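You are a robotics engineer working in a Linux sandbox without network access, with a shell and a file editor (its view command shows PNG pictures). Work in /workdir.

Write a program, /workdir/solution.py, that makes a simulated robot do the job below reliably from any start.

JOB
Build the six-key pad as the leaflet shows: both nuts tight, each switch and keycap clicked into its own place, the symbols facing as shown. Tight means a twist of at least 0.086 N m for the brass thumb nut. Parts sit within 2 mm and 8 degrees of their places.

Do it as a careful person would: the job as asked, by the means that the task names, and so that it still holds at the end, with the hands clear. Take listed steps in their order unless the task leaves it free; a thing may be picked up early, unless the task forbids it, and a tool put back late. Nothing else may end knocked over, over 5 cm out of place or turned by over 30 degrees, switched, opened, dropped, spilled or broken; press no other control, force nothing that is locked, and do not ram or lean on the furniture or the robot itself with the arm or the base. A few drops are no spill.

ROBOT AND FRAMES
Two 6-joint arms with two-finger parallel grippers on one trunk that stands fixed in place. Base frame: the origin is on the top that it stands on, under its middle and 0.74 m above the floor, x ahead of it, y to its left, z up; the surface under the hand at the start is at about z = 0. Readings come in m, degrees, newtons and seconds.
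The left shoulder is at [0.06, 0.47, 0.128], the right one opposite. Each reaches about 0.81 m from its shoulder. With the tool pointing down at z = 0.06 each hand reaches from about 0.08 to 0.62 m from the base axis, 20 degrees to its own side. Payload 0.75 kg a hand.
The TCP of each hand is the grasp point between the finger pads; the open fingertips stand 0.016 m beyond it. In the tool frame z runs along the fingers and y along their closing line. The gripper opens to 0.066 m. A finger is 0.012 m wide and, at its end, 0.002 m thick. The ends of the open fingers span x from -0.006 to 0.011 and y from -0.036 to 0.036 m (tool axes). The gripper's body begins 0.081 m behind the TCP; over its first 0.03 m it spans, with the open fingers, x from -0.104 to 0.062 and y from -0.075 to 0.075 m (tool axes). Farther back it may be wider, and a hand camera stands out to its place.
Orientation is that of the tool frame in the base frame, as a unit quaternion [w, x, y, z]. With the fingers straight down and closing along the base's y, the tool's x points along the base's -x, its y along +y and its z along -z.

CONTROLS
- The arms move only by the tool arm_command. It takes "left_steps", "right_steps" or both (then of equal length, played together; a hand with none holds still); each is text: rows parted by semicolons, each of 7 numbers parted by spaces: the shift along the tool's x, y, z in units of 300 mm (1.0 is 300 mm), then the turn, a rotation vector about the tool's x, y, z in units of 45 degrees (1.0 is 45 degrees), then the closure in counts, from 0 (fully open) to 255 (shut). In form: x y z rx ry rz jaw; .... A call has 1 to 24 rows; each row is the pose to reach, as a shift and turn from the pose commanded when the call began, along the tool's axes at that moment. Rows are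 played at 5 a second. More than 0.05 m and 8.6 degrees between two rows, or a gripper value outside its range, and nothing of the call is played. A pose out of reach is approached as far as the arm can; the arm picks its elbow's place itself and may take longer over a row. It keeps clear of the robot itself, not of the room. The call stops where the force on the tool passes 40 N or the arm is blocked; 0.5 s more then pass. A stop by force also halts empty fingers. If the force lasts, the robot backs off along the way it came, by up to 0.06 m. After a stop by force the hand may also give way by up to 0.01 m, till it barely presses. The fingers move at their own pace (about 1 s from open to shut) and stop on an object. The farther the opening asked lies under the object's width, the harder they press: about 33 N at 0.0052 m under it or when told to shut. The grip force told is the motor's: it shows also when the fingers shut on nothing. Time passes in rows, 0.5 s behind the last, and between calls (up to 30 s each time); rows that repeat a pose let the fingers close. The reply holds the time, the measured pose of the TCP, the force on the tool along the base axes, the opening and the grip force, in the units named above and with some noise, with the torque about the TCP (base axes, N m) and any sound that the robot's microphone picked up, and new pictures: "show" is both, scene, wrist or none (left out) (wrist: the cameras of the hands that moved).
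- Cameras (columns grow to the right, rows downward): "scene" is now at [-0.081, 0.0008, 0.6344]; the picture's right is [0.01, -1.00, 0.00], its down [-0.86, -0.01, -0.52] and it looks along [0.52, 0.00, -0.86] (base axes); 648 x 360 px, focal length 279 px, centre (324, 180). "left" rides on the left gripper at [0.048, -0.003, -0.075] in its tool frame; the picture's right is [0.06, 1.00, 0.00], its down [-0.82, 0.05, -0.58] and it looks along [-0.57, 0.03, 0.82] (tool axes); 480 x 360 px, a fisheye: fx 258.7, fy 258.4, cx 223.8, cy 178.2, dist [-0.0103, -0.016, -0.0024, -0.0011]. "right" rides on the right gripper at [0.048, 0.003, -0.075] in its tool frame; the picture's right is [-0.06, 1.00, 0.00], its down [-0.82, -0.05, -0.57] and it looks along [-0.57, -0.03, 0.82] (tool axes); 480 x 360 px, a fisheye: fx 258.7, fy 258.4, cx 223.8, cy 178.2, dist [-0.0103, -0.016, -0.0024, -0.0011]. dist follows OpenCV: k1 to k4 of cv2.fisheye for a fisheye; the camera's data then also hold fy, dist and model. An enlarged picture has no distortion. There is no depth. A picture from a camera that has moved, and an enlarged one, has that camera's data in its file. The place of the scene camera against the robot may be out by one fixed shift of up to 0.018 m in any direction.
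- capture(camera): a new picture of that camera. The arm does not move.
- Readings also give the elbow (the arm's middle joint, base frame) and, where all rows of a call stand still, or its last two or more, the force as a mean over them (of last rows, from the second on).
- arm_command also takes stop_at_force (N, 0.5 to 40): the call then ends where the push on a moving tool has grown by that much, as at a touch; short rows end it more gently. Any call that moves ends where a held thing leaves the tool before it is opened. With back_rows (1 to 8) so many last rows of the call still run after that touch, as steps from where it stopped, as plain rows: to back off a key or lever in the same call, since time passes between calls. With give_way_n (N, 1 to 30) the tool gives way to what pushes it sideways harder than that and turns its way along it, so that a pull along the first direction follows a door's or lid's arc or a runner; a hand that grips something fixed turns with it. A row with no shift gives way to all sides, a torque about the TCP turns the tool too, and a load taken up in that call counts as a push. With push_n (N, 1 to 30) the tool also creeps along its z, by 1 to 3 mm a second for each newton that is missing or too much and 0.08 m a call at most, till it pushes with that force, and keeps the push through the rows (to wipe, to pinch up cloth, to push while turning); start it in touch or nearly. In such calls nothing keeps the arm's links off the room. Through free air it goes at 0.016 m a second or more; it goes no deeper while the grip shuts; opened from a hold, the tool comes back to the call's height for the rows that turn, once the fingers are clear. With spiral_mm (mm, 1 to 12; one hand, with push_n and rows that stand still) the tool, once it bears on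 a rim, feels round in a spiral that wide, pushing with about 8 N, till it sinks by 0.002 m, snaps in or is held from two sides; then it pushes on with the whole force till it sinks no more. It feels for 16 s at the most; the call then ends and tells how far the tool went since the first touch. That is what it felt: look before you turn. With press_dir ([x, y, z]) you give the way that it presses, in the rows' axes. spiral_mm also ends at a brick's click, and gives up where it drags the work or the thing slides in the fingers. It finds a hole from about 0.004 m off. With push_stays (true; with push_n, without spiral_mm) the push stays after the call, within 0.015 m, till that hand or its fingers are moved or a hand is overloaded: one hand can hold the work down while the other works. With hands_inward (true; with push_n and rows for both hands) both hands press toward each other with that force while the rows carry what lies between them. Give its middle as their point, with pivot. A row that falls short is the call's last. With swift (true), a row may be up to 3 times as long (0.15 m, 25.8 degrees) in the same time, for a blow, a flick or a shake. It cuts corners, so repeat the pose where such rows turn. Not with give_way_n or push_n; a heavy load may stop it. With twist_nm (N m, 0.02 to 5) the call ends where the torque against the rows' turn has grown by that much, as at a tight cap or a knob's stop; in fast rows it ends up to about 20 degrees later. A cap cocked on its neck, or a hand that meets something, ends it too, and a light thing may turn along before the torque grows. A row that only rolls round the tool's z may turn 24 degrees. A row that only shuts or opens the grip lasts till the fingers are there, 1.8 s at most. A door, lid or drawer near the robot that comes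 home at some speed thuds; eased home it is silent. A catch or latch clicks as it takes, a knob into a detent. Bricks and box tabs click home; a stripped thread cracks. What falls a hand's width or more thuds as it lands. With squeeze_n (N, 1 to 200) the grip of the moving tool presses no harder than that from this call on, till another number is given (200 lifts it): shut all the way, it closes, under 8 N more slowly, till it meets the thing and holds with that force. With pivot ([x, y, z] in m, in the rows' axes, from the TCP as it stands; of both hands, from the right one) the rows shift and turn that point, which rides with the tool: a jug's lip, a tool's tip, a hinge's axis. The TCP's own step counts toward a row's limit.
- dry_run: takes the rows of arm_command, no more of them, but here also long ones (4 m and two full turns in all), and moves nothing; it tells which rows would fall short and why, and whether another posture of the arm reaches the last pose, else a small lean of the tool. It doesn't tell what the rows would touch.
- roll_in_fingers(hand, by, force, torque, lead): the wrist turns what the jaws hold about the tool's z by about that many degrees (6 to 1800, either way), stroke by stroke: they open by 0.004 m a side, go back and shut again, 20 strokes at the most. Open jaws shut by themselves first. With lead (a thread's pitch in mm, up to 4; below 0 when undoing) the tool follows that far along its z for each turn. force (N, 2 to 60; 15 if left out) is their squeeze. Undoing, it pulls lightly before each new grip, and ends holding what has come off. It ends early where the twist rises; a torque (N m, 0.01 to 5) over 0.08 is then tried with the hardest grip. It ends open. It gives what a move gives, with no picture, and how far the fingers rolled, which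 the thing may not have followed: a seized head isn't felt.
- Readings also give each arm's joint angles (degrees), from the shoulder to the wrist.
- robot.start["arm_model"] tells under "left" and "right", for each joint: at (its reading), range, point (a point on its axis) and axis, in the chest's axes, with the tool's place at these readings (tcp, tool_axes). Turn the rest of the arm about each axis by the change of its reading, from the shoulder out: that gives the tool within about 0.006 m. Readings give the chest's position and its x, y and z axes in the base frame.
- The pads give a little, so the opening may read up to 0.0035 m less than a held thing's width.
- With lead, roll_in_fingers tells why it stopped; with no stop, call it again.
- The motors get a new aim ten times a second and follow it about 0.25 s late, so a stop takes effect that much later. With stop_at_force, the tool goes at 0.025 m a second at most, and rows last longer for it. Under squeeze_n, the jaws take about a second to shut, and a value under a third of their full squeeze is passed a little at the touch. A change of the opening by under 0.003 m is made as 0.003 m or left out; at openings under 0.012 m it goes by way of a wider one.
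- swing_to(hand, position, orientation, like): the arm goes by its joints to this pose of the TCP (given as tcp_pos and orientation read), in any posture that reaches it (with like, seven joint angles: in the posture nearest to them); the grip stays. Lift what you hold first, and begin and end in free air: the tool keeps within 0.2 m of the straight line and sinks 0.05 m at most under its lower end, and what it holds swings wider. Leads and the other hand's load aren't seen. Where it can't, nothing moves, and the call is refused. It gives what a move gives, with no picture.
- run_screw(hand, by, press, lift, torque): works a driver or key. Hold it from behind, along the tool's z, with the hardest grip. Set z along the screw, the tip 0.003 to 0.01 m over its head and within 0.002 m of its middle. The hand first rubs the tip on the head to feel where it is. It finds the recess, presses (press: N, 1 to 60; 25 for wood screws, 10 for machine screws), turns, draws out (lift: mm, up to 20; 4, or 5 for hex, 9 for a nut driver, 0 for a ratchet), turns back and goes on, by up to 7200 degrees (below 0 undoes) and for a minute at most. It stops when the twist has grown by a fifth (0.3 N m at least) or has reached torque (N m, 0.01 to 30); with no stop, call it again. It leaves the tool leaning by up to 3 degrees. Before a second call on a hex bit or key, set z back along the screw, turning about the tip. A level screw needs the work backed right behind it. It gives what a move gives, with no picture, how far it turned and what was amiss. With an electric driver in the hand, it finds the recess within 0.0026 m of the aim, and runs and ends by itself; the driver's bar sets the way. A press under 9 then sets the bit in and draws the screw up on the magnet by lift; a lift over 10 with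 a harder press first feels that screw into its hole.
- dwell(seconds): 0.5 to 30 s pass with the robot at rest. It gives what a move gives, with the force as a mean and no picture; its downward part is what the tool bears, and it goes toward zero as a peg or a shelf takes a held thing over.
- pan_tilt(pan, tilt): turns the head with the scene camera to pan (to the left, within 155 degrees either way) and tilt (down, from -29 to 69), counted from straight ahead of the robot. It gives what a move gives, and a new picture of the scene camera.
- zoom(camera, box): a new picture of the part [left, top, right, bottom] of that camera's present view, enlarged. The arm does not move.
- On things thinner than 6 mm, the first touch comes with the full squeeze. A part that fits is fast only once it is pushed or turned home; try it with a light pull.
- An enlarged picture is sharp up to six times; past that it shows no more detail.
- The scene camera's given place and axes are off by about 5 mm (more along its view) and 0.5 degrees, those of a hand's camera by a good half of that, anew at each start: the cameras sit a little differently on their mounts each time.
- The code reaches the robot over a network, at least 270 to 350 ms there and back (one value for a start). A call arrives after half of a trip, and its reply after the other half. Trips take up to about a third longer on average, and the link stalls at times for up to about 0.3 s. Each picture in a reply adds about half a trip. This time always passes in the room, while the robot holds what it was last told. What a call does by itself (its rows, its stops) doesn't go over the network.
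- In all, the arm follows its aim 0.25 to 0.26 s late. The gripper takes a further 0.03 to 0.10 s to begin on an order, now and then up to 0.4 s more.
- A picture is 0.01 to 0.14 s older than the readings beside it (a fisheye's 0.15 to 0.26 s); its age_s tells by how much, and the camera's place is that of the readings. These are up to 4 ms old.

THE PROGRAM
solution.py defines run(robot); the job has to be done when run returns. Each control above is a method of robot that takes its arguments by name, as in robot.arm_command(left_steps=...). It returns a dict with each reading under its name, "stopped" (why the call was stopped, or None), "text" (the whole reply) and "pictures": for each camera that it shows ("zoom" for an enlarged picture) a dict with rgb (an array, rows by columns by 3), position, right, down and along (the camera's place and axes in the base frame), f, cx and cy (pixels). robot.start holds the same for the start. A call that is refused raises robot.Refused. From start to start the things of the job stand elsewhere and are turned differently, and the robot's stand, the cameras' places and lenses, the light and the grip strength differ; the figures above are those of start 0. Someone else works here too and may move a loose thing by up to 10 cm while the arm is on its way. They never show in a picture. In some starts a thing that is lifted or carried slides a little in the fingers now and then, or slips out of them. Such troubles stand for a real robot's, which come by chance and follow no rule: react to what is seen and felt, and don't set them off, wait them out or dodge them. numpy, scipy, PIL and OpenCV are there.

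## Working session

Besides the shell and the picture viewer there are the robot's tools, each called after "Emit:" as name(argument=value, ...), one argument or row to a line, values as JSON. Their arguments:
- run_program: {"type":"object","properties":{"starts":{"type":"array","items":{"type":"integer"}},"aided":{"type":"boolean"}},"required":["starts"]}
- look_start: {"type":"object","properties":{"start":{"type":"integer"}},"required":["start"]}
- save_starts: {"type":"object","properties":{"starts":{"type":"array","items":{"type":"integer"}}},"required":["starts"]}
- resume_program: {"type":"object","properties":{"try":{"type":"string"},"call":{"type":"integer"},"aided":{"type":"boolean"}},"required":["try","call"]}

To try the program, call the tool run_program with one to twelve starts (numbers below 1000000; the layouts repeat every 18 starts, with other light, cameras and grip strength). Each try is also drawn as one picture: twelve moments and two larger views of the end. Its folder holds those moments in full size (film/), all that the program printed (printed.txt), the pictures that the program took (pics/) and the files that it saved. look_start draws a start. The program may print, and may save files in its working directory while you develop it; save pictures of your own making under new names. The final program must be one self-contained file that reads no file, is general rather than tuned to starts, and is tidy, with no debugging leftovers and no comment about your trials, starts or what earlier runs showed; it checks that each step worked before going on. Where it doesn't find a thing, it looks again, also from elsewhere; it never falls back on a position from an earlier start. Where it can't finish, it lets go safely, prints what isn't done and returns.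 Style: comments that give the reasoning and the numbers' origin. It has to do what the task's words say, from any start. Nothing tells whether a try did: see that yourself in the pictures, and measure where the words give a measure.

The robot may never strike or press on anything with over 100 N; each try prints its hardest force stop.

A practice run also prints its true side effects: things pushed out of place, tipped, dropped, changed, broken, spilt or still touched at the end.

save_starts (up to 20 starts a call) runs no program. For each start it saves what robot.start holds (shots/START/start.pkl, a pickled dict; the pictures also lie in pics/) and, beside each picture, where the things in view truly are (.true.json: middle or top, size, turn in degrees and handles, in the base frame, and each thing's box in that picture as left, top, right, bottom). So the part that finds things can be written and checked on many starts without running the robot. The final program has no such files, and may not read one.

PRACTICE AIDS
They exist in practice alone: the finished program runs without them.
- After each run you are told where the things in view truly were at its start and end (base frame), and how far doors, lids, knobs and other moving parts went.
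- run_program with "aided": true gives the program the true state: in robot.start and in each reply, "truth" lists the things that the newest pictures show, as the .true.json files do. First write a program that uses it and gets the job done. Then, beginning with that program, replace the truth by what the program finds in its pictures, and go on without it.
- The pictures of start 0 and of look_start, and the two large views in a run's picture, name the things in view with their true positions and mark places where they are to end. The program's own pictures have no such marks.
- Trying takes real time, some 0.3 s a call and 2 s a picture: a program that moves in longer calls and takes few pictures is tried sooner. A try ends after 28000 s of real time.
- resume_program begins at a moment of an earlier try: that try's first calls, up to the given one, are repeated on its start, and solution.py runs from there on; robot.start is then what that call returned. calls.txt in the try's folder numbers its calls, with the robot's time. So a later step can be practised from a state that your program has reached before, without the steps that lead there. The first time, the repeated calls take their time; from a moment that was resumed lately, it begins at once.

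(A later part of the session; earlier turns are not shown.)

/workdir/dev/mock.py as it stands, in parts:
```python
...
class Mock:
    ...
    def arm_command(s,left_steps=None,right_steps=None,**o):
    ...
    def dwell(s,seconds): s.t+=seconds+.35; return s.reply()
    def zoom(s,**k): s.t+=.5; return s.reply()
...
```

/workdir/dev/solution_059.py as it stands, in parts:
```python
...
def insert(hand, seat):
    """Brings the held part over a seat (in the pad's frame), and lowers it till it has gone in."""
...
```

```bash
cd /workdir && cat dev/e8.py | head -100; echo -------; cat dev/e9.py | head -100; echo ------; cat dev/stub_trial.py; echo -----; cat dev/trial.py; ls runs/059_start319; head -c 1500 runs/059_start319/calls.txt | head -5
```

```text
"""recovery of a jammed PCB, from resume 044_start202 call 200"""
from trial import *
import trial
STATE='/workdir/dev/state202.pkl'
def tr(robot,tag):
    t=robot.capture(camera='scene').get('truth'); t=t if isinstance(t,list) else t['things']
    s=[(x['name'][-5:],x['centre'],x['yaw'],x['tilt'],x['foot_top_z']) for x in t if x['name'] in('keypad base','keypad circuit board','switch plate')]
    L(tag,s); print(tag,s)
def setup(robot):
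    robot.start=dict(pickle.load(open('/workdir/shots/202/start.pkl','rb')))
    job=k_job.Job(robot); room=job.room; r=robot.dwell(seconds=.5)
    for h in job.hands: h.note(r); h.order=reading(r,h.side); h.adrift=True; h.opening=h.gap
    for p in room.parts[:2]: p.mounted=True
    if os.path.exists(STATE):
        st=pickle.load(open(STATE,'rb'))
        for h,(ch,cam) in zip(job.hands,st['hands']): h.chain,h.camera=ch,cam
        job.head.correction,job.head.centre=st['head']
        for t,T in zip([room.leaflet,room.tray,*room.stands,room.base,*room.parts],st['poses']): t.pose=T
        return job
    bare=room.base.shape; room.base.shape=room.pad(keys=False); room.base.shape.hulls=bare.hulls
    job.prepare(); room.base.shape=bare
    pickle.dump(dict(hands=[(h.chain,h.camera) for h in job.hands],head=(job.head.correction,job.head.centre),poses=[t.pose for t in [room.leaflet,room.tray,*room.stands,room.base,*room.parts]]),open(STATE,'wb'))
    return job
def over(job,board):
    grasp=best_grasp(job.hands,board,job.room.base.pose@board.seat,'move'); L('grasp',grasp.hand.side,grasp.cost,show(grasp.tool),grasp.opening)
    job.go(grasp.hand,job.room.base.pose@board.seat@grasp.tool@shift(z=-BACK),grasp.opening); return grasp
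def body(robot):
    job=setup(robot); room=job.room; board,plate=room.parts[:2]
    tr(robot,'before')
    g=over(job,plate); j_skills.sight_layers(g.hand)
    for force in (25,40):
        end=copy.copy(board); end.places=[(-72,0,0,32)]; end.depths=(-1,0); end.mounted=False
        g=over(job,end); h=g.hand
        pad=j_skills.sight_pad(h,room.parts[2])
        goal=pad@board.seat@g.tool
        h.glide(goal@shift(z=-2*MM),5*MM); h.settle(goal,.7*MM,.5*MM)
        h.grip(force); L('gap',h.gap,frc(h)); h.hold(5); L('gap',h.gap); tr(robot,'squeezed')
        h.open(g.opening); h.lift(.025); tr(robot,'after')
        g=over(job,plate); j_skills.sight_layers(g.hand); j_skills.sight_seated(g.hand,plate); plate.mounted=True
def snap(h,pt,name,m=.012):
    p=h.look([pt],m); cv2.imwrite(name+'.png',p.rgb[...,::-1])
def body2(robot):
    job=setup(robot); room=job.room; board,plate=room.parts[:2]
    tr(robot,'before')
    g=over(job,plate); h=g.hand; plate.mounted=False
    j_skills.pinch(g,plate); h.lift(.025); tr(robot,'plate up'); j_skills.sight_held(h); job.lay=0; job.lay_down(h)
    end=copy.copy(board); end.places=[(-72,0,0,32)]; end.depths=(-1,0); end.mounted=False
    g=over(job,end); h=g.hand
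    pad=j_skills.sight_pad(h,room.parts[2]); tr(robot,'plate off')
    snap(h,apply(pad,(-.075,0,.021)),'left_stud'); snap(h,apply(pad,(.075,0,.021)),'right_stud')
    goal=pad@board.seat@g.tool
    h.glide(goal@shift(z=-2*MM),5*MM); h.settle(goal,.7*MM,.5*MM)
    snap(h,apply(pad,(-.075,0,.021)),'left_stud2')
    h.grip(30); L('gap',h.gap,frc(h)); tr(robot,'held')
    for z in (2,4,6):
        h.glide(shift(z=z*MM)@goal,MM); h.rest(); L('up',frc(h),h.pose[2,3]-goal[2,3]); tr(robot,'up%d'%z); snap(h,apply(pad,(-.075,0,.021)),'up%d'%z)
    h.glide(goal,MM); h.open(g.opening); h.lift(.025); tr(robot,'after')
def body3(robot):
    job=setup(robot); room=job.room; board,plate=room.parts[:2]
    end=copy.copy(board); end.places=[(-79,0,0,32)]; end.depths=(-1,0); end.mounted=False
    g=over(job,end); h=g.hand
    pad=j_skills.sight_pad(h,room.parts[2])
    goal=pad@board.seat@g.tool
    h.glide(goal@shift(z=-2*MM),5*MM); h.settle(goal,.7*MM,.5*MM)
    h.grip(200); print('gap',h.gap,frc(h))
    for i in range(4):
        r=h.note(robot.dwell(seconds=30)); print('gap',h.gap,r['left_gripper_force'])
    tr(robot,'squeezed')
    for i in range(3):
        h.send([h.q-h.told.slack(h.q)[0]]); 
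        for a in (4,-4,0): h.hold(); h.play([h.order@turn('x',a)]*2,may_stop=True)
        h.rest(); print('rocked gap',h.gap)
    tr(robot,'rocked')
    h.open(g.opening); h.lift(.025); tr(robot,'after')
-------
"""stress: repeated descents of the plate over the studs; logs the PCB's jumps"""
from trial import *
import e8
def pcb(hand,pad):
    pic=S['lastpic']; room=hand.room; board=room.parts[0]; under=pad@board.seat
    screen=hand.screen(under[:3,3],.1,room.base,board)
    f=search_closely(pic,board.shape,[under@turn('z',a) for a in (-.6,0,.6)],3*MM,.45*MM,near(np.array([2,2,.3])*MM,(.1,.2,2)),screen,4)
    v=show(inverse(under)@f.pose); return np.array([v[0],v[1]-75*v[5]*DEG,v[1]+75*v[5]*DEG])
def stress(hand,n,seed,styles=(1.0,),wide=1.2):
    rng=np.random.default_rng(seed); part=hand.held; out=open('stress.txt','w')
    pad=j_skills.sight_both(hand); before=pcb(hand,pad)
    for i in range(n):
        d=rng.uniform(-wide,wide,2); step=styles[i%len(styles)]
        over=lambda h: shift(z=h)@pad@part.seat@shift(*d*MM)@inverse(hand.grasp)
        hand.anchor(); hand.glide(over(part.entry+2.5*MM),4*MM)
        hand.settle(over(part.entry+1.2*MM),.5*MM,.6*MM,apply(hand.grasp,part.marks),tries=3); hand.rest()
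        start=show(inverse(pad@part.seat)@hand.pose@hand.grasp); g0=hand.grasp; pad0=pad
        hand.glide(over(part.landing),step*MM,may_stop=True); hand.rest(); f=hand.push
        aim=show(inverse(pad@part.seat)@hand.pose@hand.grasp)
        pad=j_skills.sight_both(hand); now=pcb(hand,pad)
        print(i,'step',step,'start',start[[0,1,5]],'end',aim[[0,1,2,5]],'landed',show(inverse(pad@part.seat)@part.pose)[[0,1,2,5]],'slip',show(inverse(g0)@hand.grasp)[[2,4]],'base',show(inverse(pad0)@pad)[[0,1,5]],'F',f,'pcb',now,'jump',now-before,file=out,flush=True)
        before=now
        if abs(now[1:]).max()>2.1: print('trapped at',i); break
        hand.glide(shift(z=part.entry+1.5*MM-part.standing(pad)[1])@hand.pose,2*MM,may_stop=True)
        if abs(to_vector(inverse(g0)@hand.grasp)[4])>1.5*DEG: pad=j_skills.sight_both(hand)
def resumed(robot):
    job=e8.setup(robot); room=job.room; board,plate=room.parts[:2]; plate.mounted=False
    h=job.hands[1]; h.held=plate; h.opening=0; h.grasp=inverse(h.pose)@shift(z=plate.entry+1.7*MM)@room.base.pose@plate.seat
    job.hands[0].adrift=True
    stress(h,60,1)
def start(robot):
    job=e8.setup(robot); room=job.room; board,plate=room.parts[:2]; plate.mounted=False
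    h=job.hands[1]; h.held=plate; h.opening=0; h.grasp=inverse(h.pose)@shift(z=plate.entry+1.7*MM)@room.base.pose@plate.seat
    job.hands[0].adrift=True
    return job,h,plate
def slow(robot):
    job,hand,part=start(robot); pad=j_skills.sight_both(hand); print(pcb(hand,pad))
    over=lambda h: shift(z=h)@pad@part.seat@inverse(hand.grasp)
    hand.anchor(); hand.glide(over(part.entry+2.5*MM),4*MM)
    hand.settle(over(part.entry+1.2*MM),.4*MM,.6*MM,apply(hand.grasp,part.marks),tries=6)
    for z in np.arange(part.entry+.5*MM,3*MM,-.6*MM):
        hand.glide(over(z),MM); pad=j_skills.sight_both(hand)
        print('%.1f'%(z*1e3),show(inverse(pad@part.seat)@part.pose),'pad',show(pad)[[0,1,5]],'pcb',pcb(hand,pad),hand.push)
def entries(hand,offsets,step=1.,deep=5.):
    part=hand.held; pad=j_skills.sight_both(hand); before=pcb(hand,pad); print(before); out=open('stress.txt','a')
    for i,d in enumerate(offsets):
        over=lambda h: shift(z=h)@pad@part.seat@shift(*np.multiply(d,MM))@inverse(hand.grasp)
        hand.anchor(); hand.glide(over(part.entry+2.5*MM),4*MM); pad=j_skills.sight_both(hand); mid=pcb(hand,pad)
        hand.settle(over(part.entry+1.2*MM),.25*MM,.6*MM,apply(hand.grasp,part.marks),tries=10); hand.rest()
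        start=show(inverse(pad@part.seat)@hand.pose@hand.grasp); g0=hand.grasp; pad0=pad
        hand.glide(over(part.entry-deep*MM),step*MM,may_stop=True); hand.rest(); f=hand.push
        pad=j_skills.sight_both(hand); now=pcb(hand,pad)
        print(i,d,'step',step,'start',start[[0,1,5]],'landed',show(inverse(pad@part.seat)@part.pose)[[0,1,2,5]],'slip',show(inverse(g0)@hand.grasp)[[2,4]],'base',show(inverse(pad0)@pad)[[0,1]],'pcb',now,'up',(mid-before)[1:],'jump',(now-mid)[1:],file=out,flush=True)
        before=now
        if abs(now[1:]).max()>2.1: print('trapped at',i); return False
        hand.glide(shift(z=part.entry+1.5*MM-part.standing(pad)[1])@hand.pose,2*MM,may_stop=True)
    return True
def ladder(robot):
    job,hand,part=start(robot)
    entries(hand,[(0,0)]*3+[(r*x,r*y) for r in (.3,.6,.9,1.2) for x,y in ((0,-1),(1,0),(-1,0),(0,1))])
def ends(part,pad):
    v=show(inverse(pad@part.seat)@part.like(part.pose,pad@part.seat)); return np.array([v[0],v[1]-75*v[5]*DEG,v[1]+75*v[5]*DEG])
def seats(robot):
    job=k_job.Job(robot); job.prepare(); board,plate=job.room.parts[:2]; out=open('stress.txt','w')
    def done(r,hand,pad):
        if hand.held is board: S['held']=ends(board,hand.room.base.pose); S['hand']=hand
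    patch('lower_board',done)
    job.build([board])
    for i in range(5):
        hand=S['hand']; pad=j_skills.sight_pad(hand,board); print('held',S['held'],'left',pcb(hand,pad),file=out,flush=True)
        if i==4: break
        board.mounted=False; board.pose=pad@board.seat
        g=job.approach(board); j_skills.pinch(g,board); g.hand.lift(.025); j_skills.sight_held(g.hand)
        pad=j_skills.insert(g.hand,board.seat); j_skills.fasten(g.hand,pad,False); j_skills.sight_seated(g.hand,board); board.mounted=True
    def both(r,hand):
        if hand.held is plate: print('plate',ends(plate,r),'h %.1f'%(plate.standing(r)[1]*1e3),'pcb',pcb(hand,r),file=out,flush=True)
    patch('sight_both',both)
    job.build([plate])
------
import sys
sys.path.insert(0,'/workdir/dev')
def run(robot):
    import trial
    trial.main(robot,limit=4600,most=20)
-----
"""dev wrapper: logs every step of src/k_job.py into trace.txt and saves overlays"""
import sys,time,traceback,os,pickle,builtins
sys.path.insert(0,'/workdir/dev')
SRC=os.environ.get('SRC','/workdir/src')
from dv import *
import k_job,j_skills,i_sight,h_plan,g_hand,f_survey
from k_job import *
MODS=[k_job,j_skills,i_sight,h_plan,g_hand,f_survey]
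F=None; S={'n':0,'t':0,'pic':0,'depth':0,'truth':{}}
def L(*a):
    F.write('[%4d %6.1f] '%(S['n'],S['t'])+'  '*S['depth']+' '.join(str(x) for x in a)+'\n'); F.flush()
class Spy:
    def __init__(s,robot): s._r=robot; s.start=robot.start; s.Refused=robot.Refused
    def __getattr__(s,name):
        def f(**k):
            if S['t']>S.get('limit',1e9) or S.get('troubles',0)>S.get('most',99) or os.path.exists('/workdir/dev/STOP'): S['limit']=1e9; S['most']=99; raise Enough()
            try: r=getattr(s._r,name)(**k)
            except s.Refused as e: L('REFUSED',name,e); raise
            S['n']+=1; S['t']=r.get('time',S['t'])
            if 'left_wrist_force' in r: S['last']=r
            t=r.get('truth')
            if t:
                S['now']=t if isinstance(t,list) else t['things']
                for x in S['now']: S['truth'][x['name']]=x
            extra=[l for l in r.get('text','').split('\n') if l and not l.startswith(('time','left_','right_','chest','head ','head_','left joints','right joints'))] if name not in('zoom','capture','pan_tilt') else [l for l in r.get('text','').split('\n') if l.startswith('heard')]
            if name=='dry_run': S['dry']=S.get('dry',0)+1; extra=[]
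            if extra: L('*',name,[e.replace('; the commanded pose is now the measured one','') for e in extra])
            return r
        return f
def patch(name,after=None,before=None):
    orig=getattr(k_job,name)
    def f(*a,**k):
        if before: before(*a,**k)
        S['depth']+=1
        try: r=orig(*a,**k)
        finally: S['depth']-=1
        if after: after(r,*a,**k)
        return r
    for m in MODS:
        if hasattr(m,name): setattr(m,name,f)
def method(cls,name,after=None,before=None,indent=1):
    orig=getattr(cls,name)
    def f(*a,**k):
        if before: before(*a,**k)
        S['depth']+=indent
        try: r=orig(*a,**k)
        finally: S['depth']-=indent
        if after: after(r,*a,**k)
        return r
    setattr(cls,name,f)
def overlay(pic,shape,T,screen):
    S['pic']+=1; os.makedirs('ov',exist_ok=True)
    im=pic.rgb if T is None else draw(pic,shape,T,screen=screen,step=6)
    cv2.imwrite('ov/%03d.jpg'%S['pic'],im[...,::-1],[cv2.IMWRITE_JPEG_QUALITY,85]); return S['pic']
def fit_done(r,pic,shape,stages,screen,passes=0,good=0):
    S['lastpic']=pic
    S['fit']='ov%d %s'%(overlay(pic,shape,r.pose if r else stages[0][0][0],screen),'%.2f/%d'%(r.share,r.count) if r else 'NONE')
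    if r is None or r.share<.68: L('LOW',S['fit'])
    p=copy.copy(pic); p.rgb=p.smooth=None
    pickle.dump((S['n'],p,shape,[(g,re) for g,re,_ in stages[:2]],screen,r),open('ov/%03d.pkl'%S['pic'],'wb'))
def pieces_before(v,room,pieces,tumbled,changed):
    if not tumbled: return
    os.makedirs('ov',exist_ok=True); k='ov/sv%d'%S['n']; cv2.imwrite(k+'.png',v.rgb[...,::-1])
    if changed is not None: cv2.imwrite(k+'_ch.png',(changed*255).astype(np.uint8))
    p=copy.copy(v); p.rgb=p.smooth=None; p.poses=None
    pickle.dump((p,[(t.pose,t.mounted,t.bad_leads) for t in [room.leaflet,room.tray,*room.stands,room.base,*room.parts]],S.get('now')),open(k+'.pkl','wb'))
def pieces_done(r,v,room,pieces,tumbled,changed):
    if tumbled:
        for p in pieces: L('LEAD','changed' if changed is not None else 'edges',p.name,None if p.pose is None else (apply(p.pose,p.middle)*1e3).round(0),None if p.pose is None else round(tilt(p.pose)),'true',[(t['centre'],t['tilt']) for t in S['truth'].values() if p.name.split()[0] in t['name'] and p.name.split()[-1][-3:] in t['name'] or 'nut' in p.name and 'nut' in t['name']])
def frc(h): r=S['last']; return 'F%s Tz%.2f gap%.1f'%(r[h.side+'_wrist_force'],r[h.side+'_wrist_torque'][2],h.gap)
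def off(part,pad): seat=pad@part.seat; return '%s aside %.2f h %.2f'%(show(inverse(seat)@part.like(part.pose,seat)),*(x*1e3 for x in part.standing(pad)))
def true(p): return [(t['name'][-5:],t['centre'],t['yaw'],t['tilt']) for t in S.get('now',[]) if t['name'] in('keypad base','keypad circuit board','switch plate')]
def keep(key): return lambda h,*a,**k: S.__setitem__(key,{'T':a[0].pose if a and hasattr(a[0],'shape') else None,'G':h.grasp,'B':h.room.base.pose})
def col(p):
    if not isinstance(p,Piece): return ''
    pic=S['lastpic']; med=np.median(pic.smooth.reshape(-1,3)[::7],axis=0)+1
    c=colour_seen(pic,np.broadcast_to(med,pic.smooth.shape),p,p.pose); return 'colour %s med %s misfit %.1f'%(c.round(0),med.round(0),colour_misfit(c,p.colour))
class Enough(BaseException): pass
def number(): return int(os.getcwd().rstrip('/').split('start')[-1].split('/')[0]) if 'start' in os.getcwd() else -1
def install():
    patch('best_fit',fit_done)
    patch('sight_loose',lambda r,h,p,re:L('loose',S['fit'],show(inverse(S['a']['T'])@p.pose),'at',p.pose[:3,3]*1e3,'tilt %.0f'%tilt(p.pose),col(p),S.pop('sym','')),keep('a'))
    patch('sight_held',lambda r,h,*a:L('held',S['fit'],show(inverse(S['b']['G'])@h.grasp),'gap %.1f'%h.gap,S.pop('sym','')),keep('b'))
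    patch('sight_pad',lambda r,h,p:L('pad',S['fit'],show(inverse(S['c']['B']@p.seat)@r@p.seat)),keep('c'))
    patch('sight_layers',lambda r,h:L('LAYERS',S['fit'],show(inverse(h.room.base.pose)@r@h.room.base.pose)[[0,1,5]]))
    patch('believable',lambda r,h,pic,p,sc,f:(S.pop('sym',''),r or f.share<FAIR or L('UNBELIEVABLE','%.2f/%d'%(f.share,f.count),f.pose[:3,3]*1e3,'tilt %.0f'%tilt(f.pose),'clear %.1f'%(h.room.clearance(apply(f.pose,[p.middle]),p)[0]*1e3))))
    patch('find_again',lambda r,v,room,t:t is room.base and r is not None or L('again',t.name,None if r is None else show(inverse(t.pose)@r).round(0)))
    patch('find_pieces',pieces_done,pieces_before)
    patch('sight_both',lambda r,h:L('both',off(h.held,r),frc(h)))
    patch('sight_seated',lambda r,h,p:L('seated',p.name,S['fit'],off(p,r),true(p) if isinstance(p,Board) else ''))
    patch('symbol_match',lambda r,*a:S.setdefault('sym',[]).append(round(float(r),2)))
    patch('choose_grasp',lambda g,H,p:L('grasp',None if g is None else '%s %s %.1f open %.0f %s'%(g.hand.side,g.purpose,g.cost,g.opening,g.tool[:3,3]*1e3),'dry %d'%S.pop('dry') if 'dry' in S else ''))
    patch('choose_spot',lambda T,H,h,rest:L('spot',T[:3,3]*1e3,rest))
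    patch('close_on',lambda r,h,*a:L('closed',frc(h)))
    patch('free_roll',lambda r,*a:L('roll range',r))
    patch('stroke',lambda r,h,d,s:L('stroke',round(d),s,r,'spin %.0f'%h.spin,frc(h)))
    patch('wring',lambda r,h:L('WRING',r,'turned %.0f'%(h.spin-S['spin']),frc(h)),lambda h:S.__setitem__('spin',h.spin))
    patch('click_home',lambda r,h:L('click',h.held.fast,frc(h)))
    patch('calibrate',lambda r,s:L('cal',len(s),r[-1].round(1),'max',r.max().round(1),[c.chain.offsets for c in {s[-1].camera} if hasattr(c,'chain')]))
    method(Hand,'settle',lambda r,h,g,*a,**k:L('settle',show(inverse(g)@h.pose)))
    method(Hand,'press',lambda r,h,g,*a,**k:L('press',a,frc(h),((h.pose[:3,3]-g[:3,3])*1e3)))
    method(Hand,'travel',lambda r,h,g,*a,**k:L('travel',h.side,g[:3,3]*1e3,h.q.round(0)))
    method(Hand,'find_fingers',lambda r,h:L('fingers',h.camera[:3,3]*1e3))
    method(Job,'advance',None,lambda j,p:L('=====',p.name,'cpu %.0f'%time.process_time()))
    method(Job,'survey',lambda r,j,**k:L('survey missing',[t.name for t in [j.room.base,j.room.tray,*j.room.stands,*j.room.parts] if t.pose is None],'base',None if j.room.base.pose is None else show(j.room.base.pose)))
    method(Job,'free_hands',None,lambda j:L('free hands'))
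    method(Job,'hunt',None,lambda j,t:L('hunt',t.name))
    patch('tamp',lambda r,h,c:L('TAMP',c.fast))
    method(Job,'__init__',lambda r,j,robot:S.__setitem__('job',j))
    def say(*a): S['troubles']=S.get('troubles',0)+1; L('PRINT',*a); builtins.print('%.0fs'%S['t'],*[str(x)[:150] for x in a])
    k_job.print=say
def main(robot,body=None,limit=1e9,most=99):
    S.update(limit=limit,most=most)
    global F; F=open('trace.txt','w'); install(); t0=time.time(); R=Spy(robot)
    try: (body or k_job.run)(R)
    except Enough: L('ENOUGH'); print('stopped early; mounted',sum(p.mounted for p in S['job'].room.parts))
    except Exception: L(traceback.format_exc()); print(traceback.format_exc()[-600:])
    S.update(limit=1e9,most=99); t=robot.capture(camera='scene').get('truth'); pickle.dump(t if isinstance(t,list) or t is None else t['things'],open('truth_end.pkl','wb'))
    print('sim %.0f s, real %.0f s, cpu %.0f s, calls %d'%(S['t'],time.time()-t0,time.process_time(),S['n']))
calls.txt
film
film.png
pics
printed.txt
solution.py
1 1.4 s pan_tilt
2 2.6 s swing_to
3 5.9 s arm_command
4 7.0 s swing_to
5 11.1 s arm_command
```

```bash
cd /workdir && ls runs/059_start319/pics | sort -n | awk -F_ '$1>=225 && $1<=275' | tr '\n' ' '; echo; cat runs/059_start319/pics/$(ls runs/059_start319/pics | sort -n | awk -F_ '$1==249' | grep json); echo; cat runs/059_start319/pics/$(ls runs/059_start319/pics | sort -n | awk -F_ '$1==248' | grep json); cat src/e_things.py
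```

```text
226_zoom.json 226_zoom.png 227_zoom.json 227_zoom.png 237_zoom.json 237_zoom.png 239_zoom.json 239_zoom.png 241_scene.json 241_scene.png 242_zoom.json 242_zoom.png 243_zoom.json 243_zoom.png 244_zoom.json 244_zoom.png 245_zoom.json 245_zoom.png 246_zoom.json 246_zoom.png 247_zoom.json 247_zoom.png 248_zoom.json 248_zoom.png 249_zoom.json 249_zoom.png 250_zoom.json 250_zoom.png 254_zoom.json 254_zoom.png 258_zoom.json 258_zoom.png 266_zoom.json 266_zoom.png 271_zoom.json 271_zoom.png 272_zoom.json 272_zoom.png 275_zoom.json 275_zoom.png 
{"position": [-0.0854, 0.0, 0.6304], "right": [0.0005, -1.0, 0.0], "down": [-0.8821, -0.0004, -0.471], "along": [0.471, 0.0002, -0.8821], "f": 1095.2, "cx": 325.5, "cy": -146.6, "age_s": 0.048}
{"position": [-0.0854, 0.0, 0.6304], "right": [0.0005, -1.0, 0.0], "down": [-0.8821, -0.0004, -0.471], "along": [0.471, 0.0002, -0.8821], "f": 1095.2, "cx": 920.2, "cy": -146.6, "age_s": 0.048}from d_arm import *


# ---------------------------------------------------------------- the things of the job

class Trouble(Exception):
    """A step did not work out; the text says what was seen or felt."""


class Jam(Exception):
    """Something is stuck so that going on would mean forcing it."""


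class Thing:
    """Something on the table. `pose` is where it was last seen, and None while it is missing.

    A part has a `seat` in the pad's frame, and looks the same at so many `turns` about its z.
    """

    def __init__(self, name, shape, seat=None, turns=1):
        self.name, self.shape, self.seat, self.turns = name, shape, seat, turns
        self.pose, self.mounted = None, False
        self.fast = False       # it has clicked in, or has been screwed tight
        self.leeway = 0.0       # how far the fingers that pick it up may seem to cut into its neighbours
        self.bad_grasps, self.bad_leads = [], []    # tool poses that failed; poses that a close look did not bear out

    def lying(self, x, y, yaw, tilted=0.0, level=0.0):
        T = shift(x, y) @ turn("z", yaw) @ turn("y", tilted)
        return shift(z=level - apply(T, self.shape.corners)[:, 2].min()) @ T

    def settled(self, T):
        """The pose that it tips into when it is let go at pose T on the bare table."""
        rest = min(self.rests, key=lambda rest: abs(rest - tilt(T)))
        R = rotation(unit(np.cross((0, 0, 1), T[:3, 2])) * (rest - tilt(T)) * DEG) @ T[:3, :3]
        T = pose(R, apply(T, self.middle) - R @ self.middle)
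        return shift(z=-apply(T, self.shape.corners)[:, 2].min()) @ T

    def like(self, T, other):
        """Of the poses that look the same as T, the one nearest to the other."""
        R = T[:3, :3].T @ other[:3, :3]
        yaw = bearing((R[0, 0] + R[1, 1], R[1, 0] - R[0, 1]))
        return T @ turn("z", yaw - wrap(yaw, 360 / self.turns))

    def facings(self, T):
        """The poses that only a symbol tells from T."""
        return [T]

    def standing(self, pad):
        """How far a part is beside its seat and above it, where that is worst."""
        seat = pad @ self.seat
        moved = apply(inverse(seat) @ self.like(self.pose, seat), self.marks) - self.marks
        return np.linalg.norm(moved[:, :2], axis=1).max(), moved[:, 2].max()

    def sits(self, pad, under, within=1.8 * MM):
        aside, height = self.standing(pad)
        return aside < within and -2 * MM < height < under

    def is_home(self, pad):
        return self.fast

    def by_seat(self, pad):
        """Whether it was last seen on its seat or just over it."""
        return self.pose is not None and distance(self.pose, pad @ self.seat) < self.entry + 4 * MM


# For each kind of part: its `width` (mm) between the jaws, their `squeeze` (N), and the tilts at
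# which it can lie (`rests`). Heights count from its seat: it meets its stud, hole or stem at `entry`
# and is lowered freely to `landing`; under `caught` it has gone in, and under `home` it is all the way.

class Board(Thing):
    """The fingertips may pinch it at `places` (x, y, the jaws' turn, width) and at `depths` (mm)."""

    width, squeeze, rests, home = 32.0, 25, (0.0,), 2.6 * MM      # the nuts draw it down the rest of the way
    middle, marks = (0, 0, 0), rect(150, 16, 0) * MM

    def __init__(self, name, shape, bottom, turns, places, depths):
        super().__init__(name, shape, shift(z=bottom * MM), turns)
        self.entry = (STUD_TOP - bottom) * MM
        self.landing, self.caught = self.entry - 5 * MM, self.entry - 2.5 * MM
        self.places, self.depths = places, depths
        # The plate looks the same end for end, yet takes switches only one way round. So it is
        # followed from how the kit is laid out, with the boards' fronts toward the robot.
        self.heading = turn("z", -90)

    def is_home(self, pad):
        return self.sits(pad, self.home)


class Piece(Thing):
    """A nut, switch or keycap. `paint` holds points of its faces that bear its colour.

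    To seat it, the fingertips reach down to its height `tips`; else they pinch it at its `middle`.
    """

    marks = rect(10, 10, 0) * MM

    def __init__(self, name, shape, seat, turns, colour):
        super().__init__(name, shape, seat, turns)
        self.colour = np.array(colour, float)

    def guesses(self, point, level, tilts):
        """Poses on a level at these tilts, turned every way, with the middle over a point."""
        poses = []
        for tilted in tilts:
            for yaw in range(0, 360 if tilted % 180 else self.repeat, 15):
                T = self.lying(0, 0, yaw, tilted, level)
                poses.append(shift(*(point - apply(T, self.middle))[:2]) @ T)
        return poses


class Nut(Piece):
    width, squeeze, rests, repeat = 18.0, 30, (0.0, 90.0, 180.0), 1
    entry, landing, caught, home = np.array([STUD_TOP - PLATE_TOP, 3.8, 5.0, 0.8]) * MM
    middle, tips, blank = (0, 0, 7.5 * MM), 4 * MM, nut_shape()
    paint = np.r_[ring(6, NUT_HEIGHT, n=12), ring(9, 8, n=12)] * MM


class Switch(Piece):
    width, squeeze, rests, repeat = 15.0, 25, (101.0, 32.0, 138.0), 90
    entry, landing, caught = np.array([4.9, 4.0, 2.3]) * MM
    middle, tips, blank = (0, 0, 0.6 * MM), 2.5 * MM, switch_shape()
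    paint = np.array([apply(turn("z", a), (7.02, y, 3.9)) for a in range(0, 360, 90) for y in range(-4, 5, 2)]) * MM


class Cap(Piece):
    width, squeeze, rests, repeat = 17.5, 25, (0.0, 96.5, 180.0), 90
    entry, landing, caught = np.array([STEM_TOP - HOUSING_TOP, 1.5, 2.5]) * MM
    middle, tips, blank = (0, 0, 5.5 * MM), 3 * MM, cap_shape()
    paint = np.r_[rect(12, 12, CAP_HEIGHT), ring(6.5, CAP_HEIGHT, n=4), ring(8.38, 5.5, n=4)] * MM
    face = np.array([(x, y, CAP_HEIGHT + 0.1) for x, y in product(np.linspace(-6, 6, 30), repeat=2)]) * MM

    def __init__(self, name, symbol, seat, turns, colour):
        super().__init__(name, cap_shape(symbol), seat, turns, colour)
        self.ink = np.array([any(cv2.pointPolygonTest(outline[:, :2].astype(np.float32), (x, y), False) > 0
                                 for outline in symbol) for x, y, _ in self.face / MM])

    def facings(self, T):
        return [T @ turn("z", yaw) for yaw in range(0, 360 // self.turns, 90)]


# Keys from left to right, as in the leaflet, with their colours where the table's grey is 100.
SWITCHES = {"red": (104, 33, 31), "yellow": (114, 94, 28), "blue": (32, 51, 94),
            "brown": (67, 41, 31), "green": (31, 79, 47), "purple": (69, 40, 87)}
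CAPS = {"white": (147, 141, 136), "teal": (27, 88, 86), "grey": (75, 76, 77),
        "orange": (137, 73, 30), "black": (27, 28, 27), "pink": (146, 98, 114)}
BRASS = (87, 61, 21)


def kit():
    """The parts in the order of the leaflet's steps, each with its seat in the pad's frame."""
    top = PLATE_TOP * MM
    # The board's tab, from x = -60 to -26, is in the jaws' way but can be pinched itself.
    across, tab = [(x, 0, 0, 32) for x in range(-56, 57, 14)], (-43, 27, 90, 34)
    parts = [Board("circuit board", board_shape(), SEAT_Z, 1, across[3:] + [tab], (-2, -1, 0)),
             Board("switch plate", plate_shape(), SEAT_Z + BOARD_THICK, 2, across, (1.2, 2.4, 3.5))]
    parts += [Nut(side + " thumb nut", Nut.blank, shift(x * MM, 0, top), 360, BRASS)
              for side, x in zip(("left", "right"), STUD_X)]
    parts += [Switch(name + " switch", Switch.blank, shift(x * MM, 0, top), 4, colour)
              for (name, colour), x in zip(SWITCHES.items(), KEY_X)]
    parts += [Cap(name + " keycap", SYMBOLS[name], shift(x * MM, 0, top + HOUSING_TOP * MM),
                  {"orange": 4, "black": 2, "pink": 4}.get(name, 1), colour)
              for (name, colour), x in zip(CAPS.items(), KEY_X)]
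    return parts


def robot_shape(start):
    """The robot's parts that stand on the table: both arms' feet and the camera's mast."""
    s = Shape().solid(ring(52, 0, n=12), ring(52, 50, n=12)).solid(ring(42, 50, n=12), ring(42, 92, n=12))
    s.solid(ring(21, 92, n=12), ring(24, 400, -70, n=12))
    for side in ("left", "right"):
        x, y, _ = Chain(start, side).points[0] / MM
        s.solid(*(np.r_[rect(204, 90, z, x, y), rect(90, 204, z, x, y)] for z in (0, 20)))
        s.solid(ring(68, 20, x, y, 12), ring(68, 85, x, y, 12))
        s.solid(*(rect(140, 110, z, x - 150, y) for z in (0, 70)))
    return s


class Room:
    """All that is known of the table and the things on it."""

    def __init__(self, start):
        self.robot = Thing("robot", robot_shape(start))
        self.robot.pose = np.eye(4)
        self.leaflet, self.tray = Thing("leaflet", leaflet_shape()), Thing("tray", tray_shape(), turns=2)
        self.stands = [Thing("stand", stand_shape(), turns=2) for _ in range(2)]
        self.base, self.parts = Thing("base", base_shape()), kit()

    def things(self, *but):
        for part in self.parts:
            if part.mounted and self.base.pose is not None:
                part.pose = self.base.pose @ part.seat
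        everything = [self.robot, self.leaflet, self.tray, *self.stands, self.base, *self.parts]
        return [thing for thing in everything if thing.pose is not None and thing not in but]

    def pad(self, base=True, keys=True):
        """The base with what has been mounted on it, as one shape.

        The plate has about 1 mm of play on the studs, so a close look uses the base's edges or those of
        the plate's top and the keys. The layers between would give rows of like-looking edges.
        """
        shape = Shape()
        for part in self.parts:
            if part.mounted:
                shape.add(part.shape, part.seat, edges=keys and not isinstance(part, Nut))
        shape.edges = shape.edges[shape.edges[:, [2, 5]].min(1) > (PLATE_TOP - 0.1) * MM]
        return shape.add(self.base.shape, edges=base)

    def screen(self, point, radius, *but):
        """What may hide something within `radius` of a point."""
        screen = Shape()
        for thing in self.things(*but):
            if thing.shape.clearance(apply(inverse(thing.pose), [point]))[0] < radius + 0.04:
                screen.add(thing.shape, thing.pose, edges=False)
        return screen

    def clearance(self, points, *but, limit=0.03):
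        """How far each point stays from all things but the given ones, up to `limit`."""
        gaps = np.full(len(points), limit)
        for thing in self.things(*but):
            local = apply(inverse(thing.pose), points)
            corners = thing.shape.corners
            close = ((local > corners.min(0) - limit) & (local < corners.max(0) + limit)).all(1)
            if close.any():
                gaps[close] = np.minimum(gaps[close], thing.shape.clearance(local[close]))
        return gaps
```

```bash
cd /workdir
cat > dev/e13.py <<'E'
"""the jam of 319: first stroke of the nut, with the truth after each call"""
import numpy as np, cv2
def things(r):
    t=r.get('truth'); return t if isinstance(t,list) else t['things']
def tr(r,tag,h):
    s=[(x['name'][-5:],x['centre'],x['yaw'],x['tilt']) for x in things(r) if x['name'] in('keypad base','keypad circuit board','switch plate') or 'nut' in x['name'] and x['centre'][2]>.02]
    print(tag,'t',r.get('time'),r.get(h+'_tcp_pos'),'F',r.get(h+'_wrist_force'),'T',r.get(h+'_wrist_torque'),[l for l in r['text'].split('\n') if l.startswith(('heard','stop'))],'\n    ',s)
def stroke(robot,total=300,calls=3,step=15):
    r=robot.start; r=robot.dwell(seconds=.5)
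    h='left' if r['left_finger_gap']<.03 else 'right'
    tr(robot.capture(camera='scene'),'before',h)
    for i in range(calls):
        d=total/calls; n=int(d/step)+1
        rows=';'.join('0 0 0 0 0 %.5f 255'%(d/n*(k+1)/45) for k in range(n))
        tr(robot.arm_command(**{h+'_steps':rows},twist_nm=.06,show='both'),'roll%d'%i,h)
E
cat > solution.py <<'E'
import sys
sys.path.insert(0,'/workdir/dev')
def run(robot):
    import e13
    e13.stroke(robot)
E
```

```text
(no output)
```

Emit:
resume_program(
  try="059_start319",
  call=250,
  aided=true,
)

```text
start 319: the program ran to its end; ended at 401 s after 5 calls; force stops 0; side effects: wj pad nut1 is still touched; picture: runs/060_start319/film.png
truly, at the start (base frame, m): keypad base middle [0.183, 0.006, 0.016], turned -120.0 degrees; keypad circuit board middle [0.335, 0.252, 0.016], turned -91.0 degrees; switch plate middle [0.308, -0.205, 0.017], turned -90.0 degrees; brass thumb nut middle [0.392, 0.152, 0.006], turned -130.0 degrees; brass thumb nut middle [0.048, 0.184, 0.006], turned -178.0 degrees; red key switch middle [0.379, 0.019, 0.008], turned -49.0 degrees; yellow key switch middle [0.303, 0.392, 0.008], turned 6.0 degrees; blue key switch middle [0.231, -0.126, 0.008], turned 50.0 degrees; brown key switch middle [0.361, 0.096, 0.008], turned 150.0 degrees; green key switch middle [0.264, 0.15, 0.008], turned -101.0 degrees; purple key switch middle [0.024, 0.221, 0.008], turned 154.0 degrees; white keycap middle [0.416, -0.191, 0.006], turned 74.0 degrees; teal keycap middle [0.196, -0.294, 0.006], turned 46.0 degrees; grey keycap middle [0.068, 0.094, 0.006], turned -164.0 degrees; orange keycap middle [0.141, -0.162, 0.006], turned -54.0 degrees; black keycap middle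 [0.324, -0.035, 0.006], turned 67.0 degrees
truly, at the end (base frame, m): keypad base middle [0.183, 0.006, 0.016], turned -120.0 degrees; keypad circuit board middle [0.191, 0.002, 0.021], turned -120.0 degrees; switch plate middle [0.183, 0.005, 0.023], turned -120.0 degrees; brass thumb nut middle [0.392, 0.152, 0.006], turned -130.0 degrees; brass thumb nut middle [0.22, 0.071, 0.035], turned 61.0 degrees; red key switch middle [0.379, 0.019, 0.008], turned -49.0 degrees; yellow key switch middle [0.303, 0.392, 0.008], turned 6.0 degrees; blue key switch middle [0.231, -0.126, 0.008], turned 50.0 degrees; brown key switch middle [0.361, 0.096, 0.008], turned 150.0 degrees; green key switch middle [0.264, 0.15, 0.008], turned -101.0 degrees; purple key switch middle [0.024, 0.221, 0.008], turned 154.0 degrees; white keycap middle [0.416, -0.191, 0.006], turned 74.0 degrees; teal keycap middle [0.196, -0.294, 0.006], turned 46.0 degrees; grey keycap middle [0.068, 0.094, 0.006], turned -164.0 degrees; orange keycap middle [0.141, -0.162, 0.006], turned -54.0 degrees; black keycap middle [0.324, -0.035, 0.006], turned 67.0 degrees
before t None None F None T None [] 
     [(' base', [0.183, 0.006, 0.016], -120.0, 0), ('board', [0.191, 0.002, 0.021], -120.0, 0), ('plate', [0.183, 0.005, 0.023], -120.0, 0), ('b nut', [0.22, 0.071, 0.036], 2.0, 0)]
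roll0 t 394.9 [0.2218, 0.074, 0.047] F [0.4, -0.7, 12.4] T [-0.13, -0.05, -0.03] [] 
     [(' base', [0.183, 0.006, 0.016], -120.0, 0), ('board', [0.191, 0.002, 0.021], -120.0, 0), ('plate', [0.183, 0.005, 0.023], -120.0, 0), ('b nut', [0.22, 0.071, 0.036], -98.0, 0)]
roll1 t 397.6 [0.2213, 0.0735, 0.0469] F [-1.1, 1.3, 11.8] T [-0.18, -0.04, 0.02] [] 
     [(' base', [0.183, 0.006, 0.016], -120.0, 0), ('board', [0.191, 0.002, 0.021], -120.0, 0), ('plate', [0.183, 0.005, 0.023], -120.0, 0), ('b nut', [0.22, 0.071, 0.036], 162.0, 0)]
roll2 t 400.1 [0.2209, 0.074, 0.0466] F [0.2, -0.5, 12.9] T [-0.08, -0.07, -0.01] [] 
     [(' base', [0.183, 0.006, 0.016], -120.0, 0), ('board', [0.191, 0.002, 0.021], -120.0, 0), ('plate', [0.183, 0.005, 0.023], -120.0, 0), ('b nut', [0.22, 0.071, 0.035], 61.0, 0)]
```

```bash
cd /workdir && cat >> dev/e13.py <<'E'
def peek(robot):
    r=robot.dwell(seconds=.5); print(r['text'])
    for h in ('left','right'):
        if r[h+'_tcp_pos'][2]<.1: tr(robot.zoom(camera=h,box=[150,60,330,240]),'zoom',h)
    tr(robot.capture(camera='scene'),'now','left')
E
sed -i 's/e13.stroke/e13.peek/' solution.py; cat solution.py
```

```text
import sys
sys.path.insert(0,'/workdir/dev')
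def run(robot):
    import e13
    e13.peek(robot)
```

Emit:
resume_program(
  try="059_start319",
  call=259,
  aided=true,
)

```text
start 319: the program ran to its end; ended at 410 s after 3 calls; force stops 0; side effects: none; picture: runs/061_start319/film.png
truly, at the start (base frame, m): keypad base middle [0.183, 0.006, 0.016], turned -120.0 degrees; keypad circuit board middle [0.335, 0.252, 0.016], turned -91.0 degrees; switch plate middle [0.308, -0.205, 0.017], turned -90.0 degrees; brass thumb nut middle [0.392, 0.152, 0.006], turned -130.0 degrees; brass thumb nut middle [0.048, 0.184, 0.006], turned -178.0 degrees; red key switch middle [0.379, 0.019, 0.008], turned -49.0 degrees; yellow key switch middle [0.303, 0.392, 0.008], turned 6.0 degrees; blue key switch middle [0.231, -0.126, 0.008], turned 50.0 degrees; brown key switch middle [0.361, 0.096, 0.008], turned 150.0 degrees; green key switch middle [0.264, 0.15, 0.008], turned -101.0 degrees; purple key switch middle [0.024, 0.221, 0.008], turned 154.0 degrees; white keycap middle [0.416, -0.191, 0.006], turned 74.0 degrees; teal keycap middle [0.196, -0.294, 0.006], turned 46.0 degrees; grey keycap middle [0.068, 0.094, 0.006], turned -164.0 degrees; orange keycap middle [0.141, -0.162, 0.006], turned -54.0 degrees; black keycap middle [0.324, -0.035, 0.006], turned 67.0 degrees
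truly, at the end (base frame, m): keypad base middle [0.183, 0.006, 0.016], turned -120.0 degrees; keypad circuit board middle [0.193, 0.005, 0.021], turned -120.0 degrees; switch plate middle [0.183, 0.005, 0.023], turned -120.0 degrees; brass thumb nut middle [0.392, 0.152, 0.006], turned -130.0 degrees; brass thumb nut middle [0.22, 0.071, 0.035], turned 31.0 degrees; red key switch middle [0.379, 0.019, 0.008], turned -49.0 degrees; yellow key switch middle [0.303, 0.392, 0.008], turned 6.0 degrees; blue key switch middle [0.231, -0.126, 0.008], turned 50.0 degrees; brown key switch middle [0.361, 0.096, 0.008], turned 150.0 degrees; green key switch middle [0.264, 0.15, 0.008], turned -101.0 degrees; purple key switch middle [0.024, 0.221, 0.008], turned 154.0 degrees; white keycap middle [0.416, -0.191, 0.006], turned 74.0 degrees; teal keycap middle [0.196, -0.294, 0.006], turned 46.0 degrees; grey keycap middle [0.068, 0.094, 0.006], turned -164.0 degrees; orange keycap middle [0.141, -0.162, 0.006], turned -54.0 degrees; black keycap middle [0.324, -0.035, 0.006], turned 67.0 degrees
time: 409.1
left_tcp_pos: [0.2215, 0.074, 0.0469]
left_orientation: [0.0, 0.75, -0.661, -0.004]
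left_wrist_force: [1.2, -0.8, 0.0]
left_mean force: [0.76, -1.27, -0.05]
left_wrist_torque: [0.0, 0.06, 0.01]
left_finger_gap: 0.0257
left_gripper_force: 0.1
left_joint angles: [67.7, 21.1, 0.0, 96.6, 0.3, 62.7, 164.7]
left_elbow: [0.1221, 0.3178, 0.3861]
right_tcp_pos: [0.2988, -0.4529, 0.2045]
right_orientation: [-0.005, 0.022, 1.0, -0.002]
right_wrist_force: [-0.3, -0.2, 0.3]
right_mean force: [0.5, -0.15, -0.08]
right_wrist_torque: [-0.02, 0.01, -0.02]
right_finger_gap: 0.0406
right_gripper_force: 0.1
right_joint angles: [4.3, -22.1, 0.0, 116.7, -0.2, 85.9, 6.7]
right_elbow: [0.0029, -0.4738, 0.4281]
chest position: [-0.0, -0.0, 0.1278]
chest axes: [[1.0, 0.0, 0.0], [0.0, 1.0, 0.0], [0.0, 0.0, 1.0]]
head pan, tilt: [0.0, 61.9]
zoom t None None F None T None [] 
     [(' base', [0.183, 0.006, 0.016], -120.0, 0), ('board', [0.193, 0.005, 0.021], -120.0, 0), ('plate', [0.183, 0.005, 0.023], -120.0, 0), ('b nut', [0.22, 0.071, 0.035], 31.0, 0)]
now t None None F None T None [] 
     [(' base', [0.183, 0.006, 0.016], -120.0, 0), ('board', [0.193, 0.005, 0.021], -120.0, 0), ('plate', [0.183, 0.005, 0.023], -120.0, 0), ('b nut', [0.22, 0.071, 0.035], 31.0, 0)]
```

Emit:
resume_program(
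  try="059_start319",
  call=254,
  aided=true,
)

```text
start 319: the program ran to its end; ended at 402 s after 3 calls; force stops 0; side effects: wj pad nut1 is still touched; picture: runs/062_start319/film.png
truly, at the start (base frame, m): keypad base middle [0.183, 0.006, 0.016], turned -120.0 degrees; keypad circuit board middle [0.335, 0.252, 0.016], turned -91.0 degrees; switch plate middle [0.308, -0.205, 0.017], turned -90.0 degrees; brass thumb nut middle [0.392, 0.152, 0.006], turned -130.0 degrees; brass thumb nut middle [0.048, 0.184, 0.006], turned -178.0 degrees; red key switch middle [0.379, 0.019, 0.008], turned -49.0 degrees; yellow key switch middle [0.303, 0.392, 0.008], turned 6.0 degrees; blue key switch middle [0.231, -0.126, 0.008], turned 50.0 degrees; brown key switch middle [0.361, 0.096, 0.008], turned 150.0 degrees; green key switch middle [0.264, 0.15, 0.008], turned -101.0 degrees; purple key switch middle [0.024, 0.221, 0.008], turned 154.0 degrees; white keycap middle [0.416, -0.191, 0.006], turned 74.0 degrees; teal keycap middle [0.196, -0.294, 0.006], turned 46.0 degrees; grey keycap middle [0.068, 0.094, 0.006], turned -164.0 degrees; orange keycap middle [0.141, -0.162, 0.006], turned -54.0 degrees; black keycap middle [0.324, -0.035, 0.006], turned 67.0 degrees
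truly, at the end (base frame, m): keypad base middle [0.183, 0.006, 0.016], turned -120.0 degrees; keypad circuit board middle [0.191, 0.002, 0.021], turned -120.0 degrees; switch plate middle [0.183, 0.005, 0.023], turned -120.0 degrees; brass thumb nut middle [0.392, 0.152, 0.006], turned -130.0 degrees; brass thumb nut middle [0.22, 0.071, 0.035], turned 31.0 degrees; red key switch middle [0.379, 0.019, 0.008], turned -49.0 degrees; yellow key switch middle [0.303, 0.392, 0.008], turned 6.0 degrees; blue key switch middle [0.231, -0.126, 0.008], turned 50.0 degrees; brown key switch middle [0.361, 0.096, 0.008], turned 150.0 degrees; purple key switch middle [0.024, 0.221, 0.008], turned 154.0 degrees; white keycap middle [0.416, -0.191, 0.006], turned 74.0 degrees; teal keycap middle [0.196, -0.294, 0.006], turned 46.0 degrees; grey keycap middle [0.068, 0.094, 0.006], turned -164.0 degrees; orange keycap middle [0.141, -0.162, 0.006], turned -54.0 degrees; black keycap middle [0.324, -0.035, 0.006], turned 67.0 degrees; pink keycap middle [0.065, -0.183, 0.006], turned 87.0 degrees
time: 400.7
left_tcp_pos: [0.2211, 0.0743, 0.0466]
left_orientation: [-0.002, 0.899, -0.438, -0.005]
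left_wrist_force: [1.1, -2.0, 12.2]
left_mean force: [0.49, -1.71, 12.29]
left_wrist_torque: [0.08, 0.0, 0.01]
left_finger_gap: 0.0168
left_gripper_force: 29.4
left_joint angles: [67.7, 21.2, 0.0, 96.6, 0.3, 62.7, -164.5]
left_elbow: [0.1221, 0.3179, 0.3861]
right_tcp_pos: [0.2991, -0.4531, 0.2044]
right_orientation: [-0.004, 0.022, 1.0, -0.003]
right_wrist_force: [0.0, 0.3, -0.6]
right_mean force: [0.44, 0.07, -0.21]
right_wrist_torque: [-0.02, -0.01, 0.0]
right_finger_gap: 0.0406
right_gripper_force: 0.1
right_joint angles: [4.3, -22.1, 0.0, 116.7, -0.2, 85.9, 6.7]
right_elbow: [0.0031, -0.474, 0.4281]
chest position: [-0.0, -0.0, 0.1278]
chest axes: [[1.0, 0.0, 0.0001], [0.0, 1.0, 0.0], [-0.0001, 0.0, 1.0]]
head pan, tilt: [0.0, 61.9]
zoom t None None F None T None [] 
     [(' base', [0.183, 0.006, 0.016], -120.0, 0), ('board', [0.191, 0.002, 0.021], -120.0, 0), ('plate', [0.183, 0.005, 0.023], -120.0, 0), ('b nut', [0.22, 0.071, 0.035], 31.0, 0)]
now t None None F None T None [] 
     [(' base', [0.183, 0.006, 0.016], -120.0, 0), ('board', [0.191, 0.002, 0.021], -120.0, 0), ('plate', [0.183, 0.005, 0.023], -120.0, 0), ('b nut', [0.22, 0.071, 0.035], 31.0, 0)]
```

```bash
cd /workdir && sed -i "s/r=robot.dwell(seconds=.5); print(r\['text'\])/r=robot.dwell(seconds=.5); print(r['left_tcp_pos'],r['left_wrist_force'],r['left_finger_gap'])/" dev/e13.py && sed -i "/if r\[h+'_tcp_pos'\]\[2\]<.1: tr/s/tr(robot.zoom(camera=h,box=\[150,60,330,240\]),'zoom',h)/robot.zoom(camera=h,box=[150,60,330,240])/" dev/e13.py && tail -6 dev/e13.py
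```

```text
        tr(robot.arm_command(**{h+'_steps':rows},twist_nm=.06,show='both'),'roll%d'%i,h)
def peek(robot):
    r=robot.dwell(seconds=.5); print(r['left_tcp_pos'],r['left_wrist_force'],r['left_finger_gap'])
    for h in ('left','right'):
        if r[h+'_tcp_pos'][2]<.1: robot.zoom(camera=h,box=[150,60,330,240])
    tr(robot.capture(camera='scene'),'now','left')
```

Emit:
resume_program(
  try="059_start319",
  call=255,
  aided=true,
)

```text
start 319: the program ran to its end; ended at 403 s after 3 calls; force stops 0; side effects: wj pad nut1 is still touched; picture: runs/063_start319/film.png
truly, at the start (base frame, m): keypad base middle [0.183, 0.006, 0.016], turned -120.0 degrees; keypad circuit board middle [0.335, 0.252, 0.016], turned -91.0 degrees; switch plate middle [0.308, -0.205, 0.017], turned -90.0 degrees; brass thumb nut middle [0.392, 0.152, 0.006], turned -130.0 degrees; brass thumb nut middle [0.048, 0.184, 0.006], turned -178.0 degrees; red key switch middle [0.379, 0.019, 0.008], turned -49.0 degrees; yellow key switch middle [0.303, 0.392, 0.008], turned 6.0 degrees; blue key switch middle [0.231, -0.126, 0.008], turned 50.0 degrees; brown key switch middle [0.361, 0.096, 0.008], turned 150.0 degrees; green key switch middle [0.264, 0.15, 0.008], turned -101.0 degrees; purple key switch middle [0.024, 0.221, 0.008], turned 154.0 degrees; white keycap middle [0.416, -0.191, 0.006], turned 74.0 degrees; teal keycap middle [0.196, -0.294, 0.006], turned 46.0 degrees; grey keycap middle [0.068, 0.094, 0.006], turned -164.0 degrees; orange keycap middle [0.141, -0.162, 0.006], turned -54.0 degrees; black keycap middle [0.324, -0.035, 0.006], turned 67.0 degrees
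truly, at the end (base frame, m): keypad base middle [0.183, 0.006, 0.016], turned -120.0 degrees; keypad circuit board middle [0.191, 0.002, 0.021], turned -120.0 degrees; switch plate middle [0.183, 0.005, 0.023], turned -120.0 degrees; brass thumb nut middle [0.392, 0.152, 0.006], turned -130.0 degrees; brass thumb nut middle [0.22, 0.071, 0.035], turned 31.0 degrees; red key switch middle [0.379, 0.019, 0.008], turned -49.0 degrees; yellow key switch middle [0.303, 0.392, 0.008], turned 6.0 degrees; blue key switch middle [0.231, -0.126, 0.008], turned 50.0 degrees; brown key switch middle [0.361, 0.096, 0.008], turned 150.0 degrees; purple key switch middle [0.024, 0.221, 0.008], turned 154.0 degrees; white keycap middle [0.416, -0.191, 0.006], turned 74.0 degrees; teal keycap middle [0.196, -0.294, 0.006], turned 46.0 degrees; grey keycap middle [0.068, 0.094, 0.006], turned -164.0 degrees; orange keycap middle [0.141, -0.162, 0.006], turned -54.0 degrees; black keycap middle [0.324, -0.035, 0.006], turned 67.0 degrees; pink keycap middle [0.065, -0.183, 0.006], turned 87.0 degrees
[0.2208, 0.0744, 0.0467] [-0.2, 1.7, -3.1] 0.0168
now t None None F None T None [] 
     [(' base', [0.183, 0.006, 0.016], -120.0, 0), ('board', [0.191, 0.002, 0.021], -120.0, 0), ('plate', [0.183, 0.005, 0.023], -120.0, 0), ('b nut', [0.22, 0.071, 0.035], 31.0, 0)]
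```

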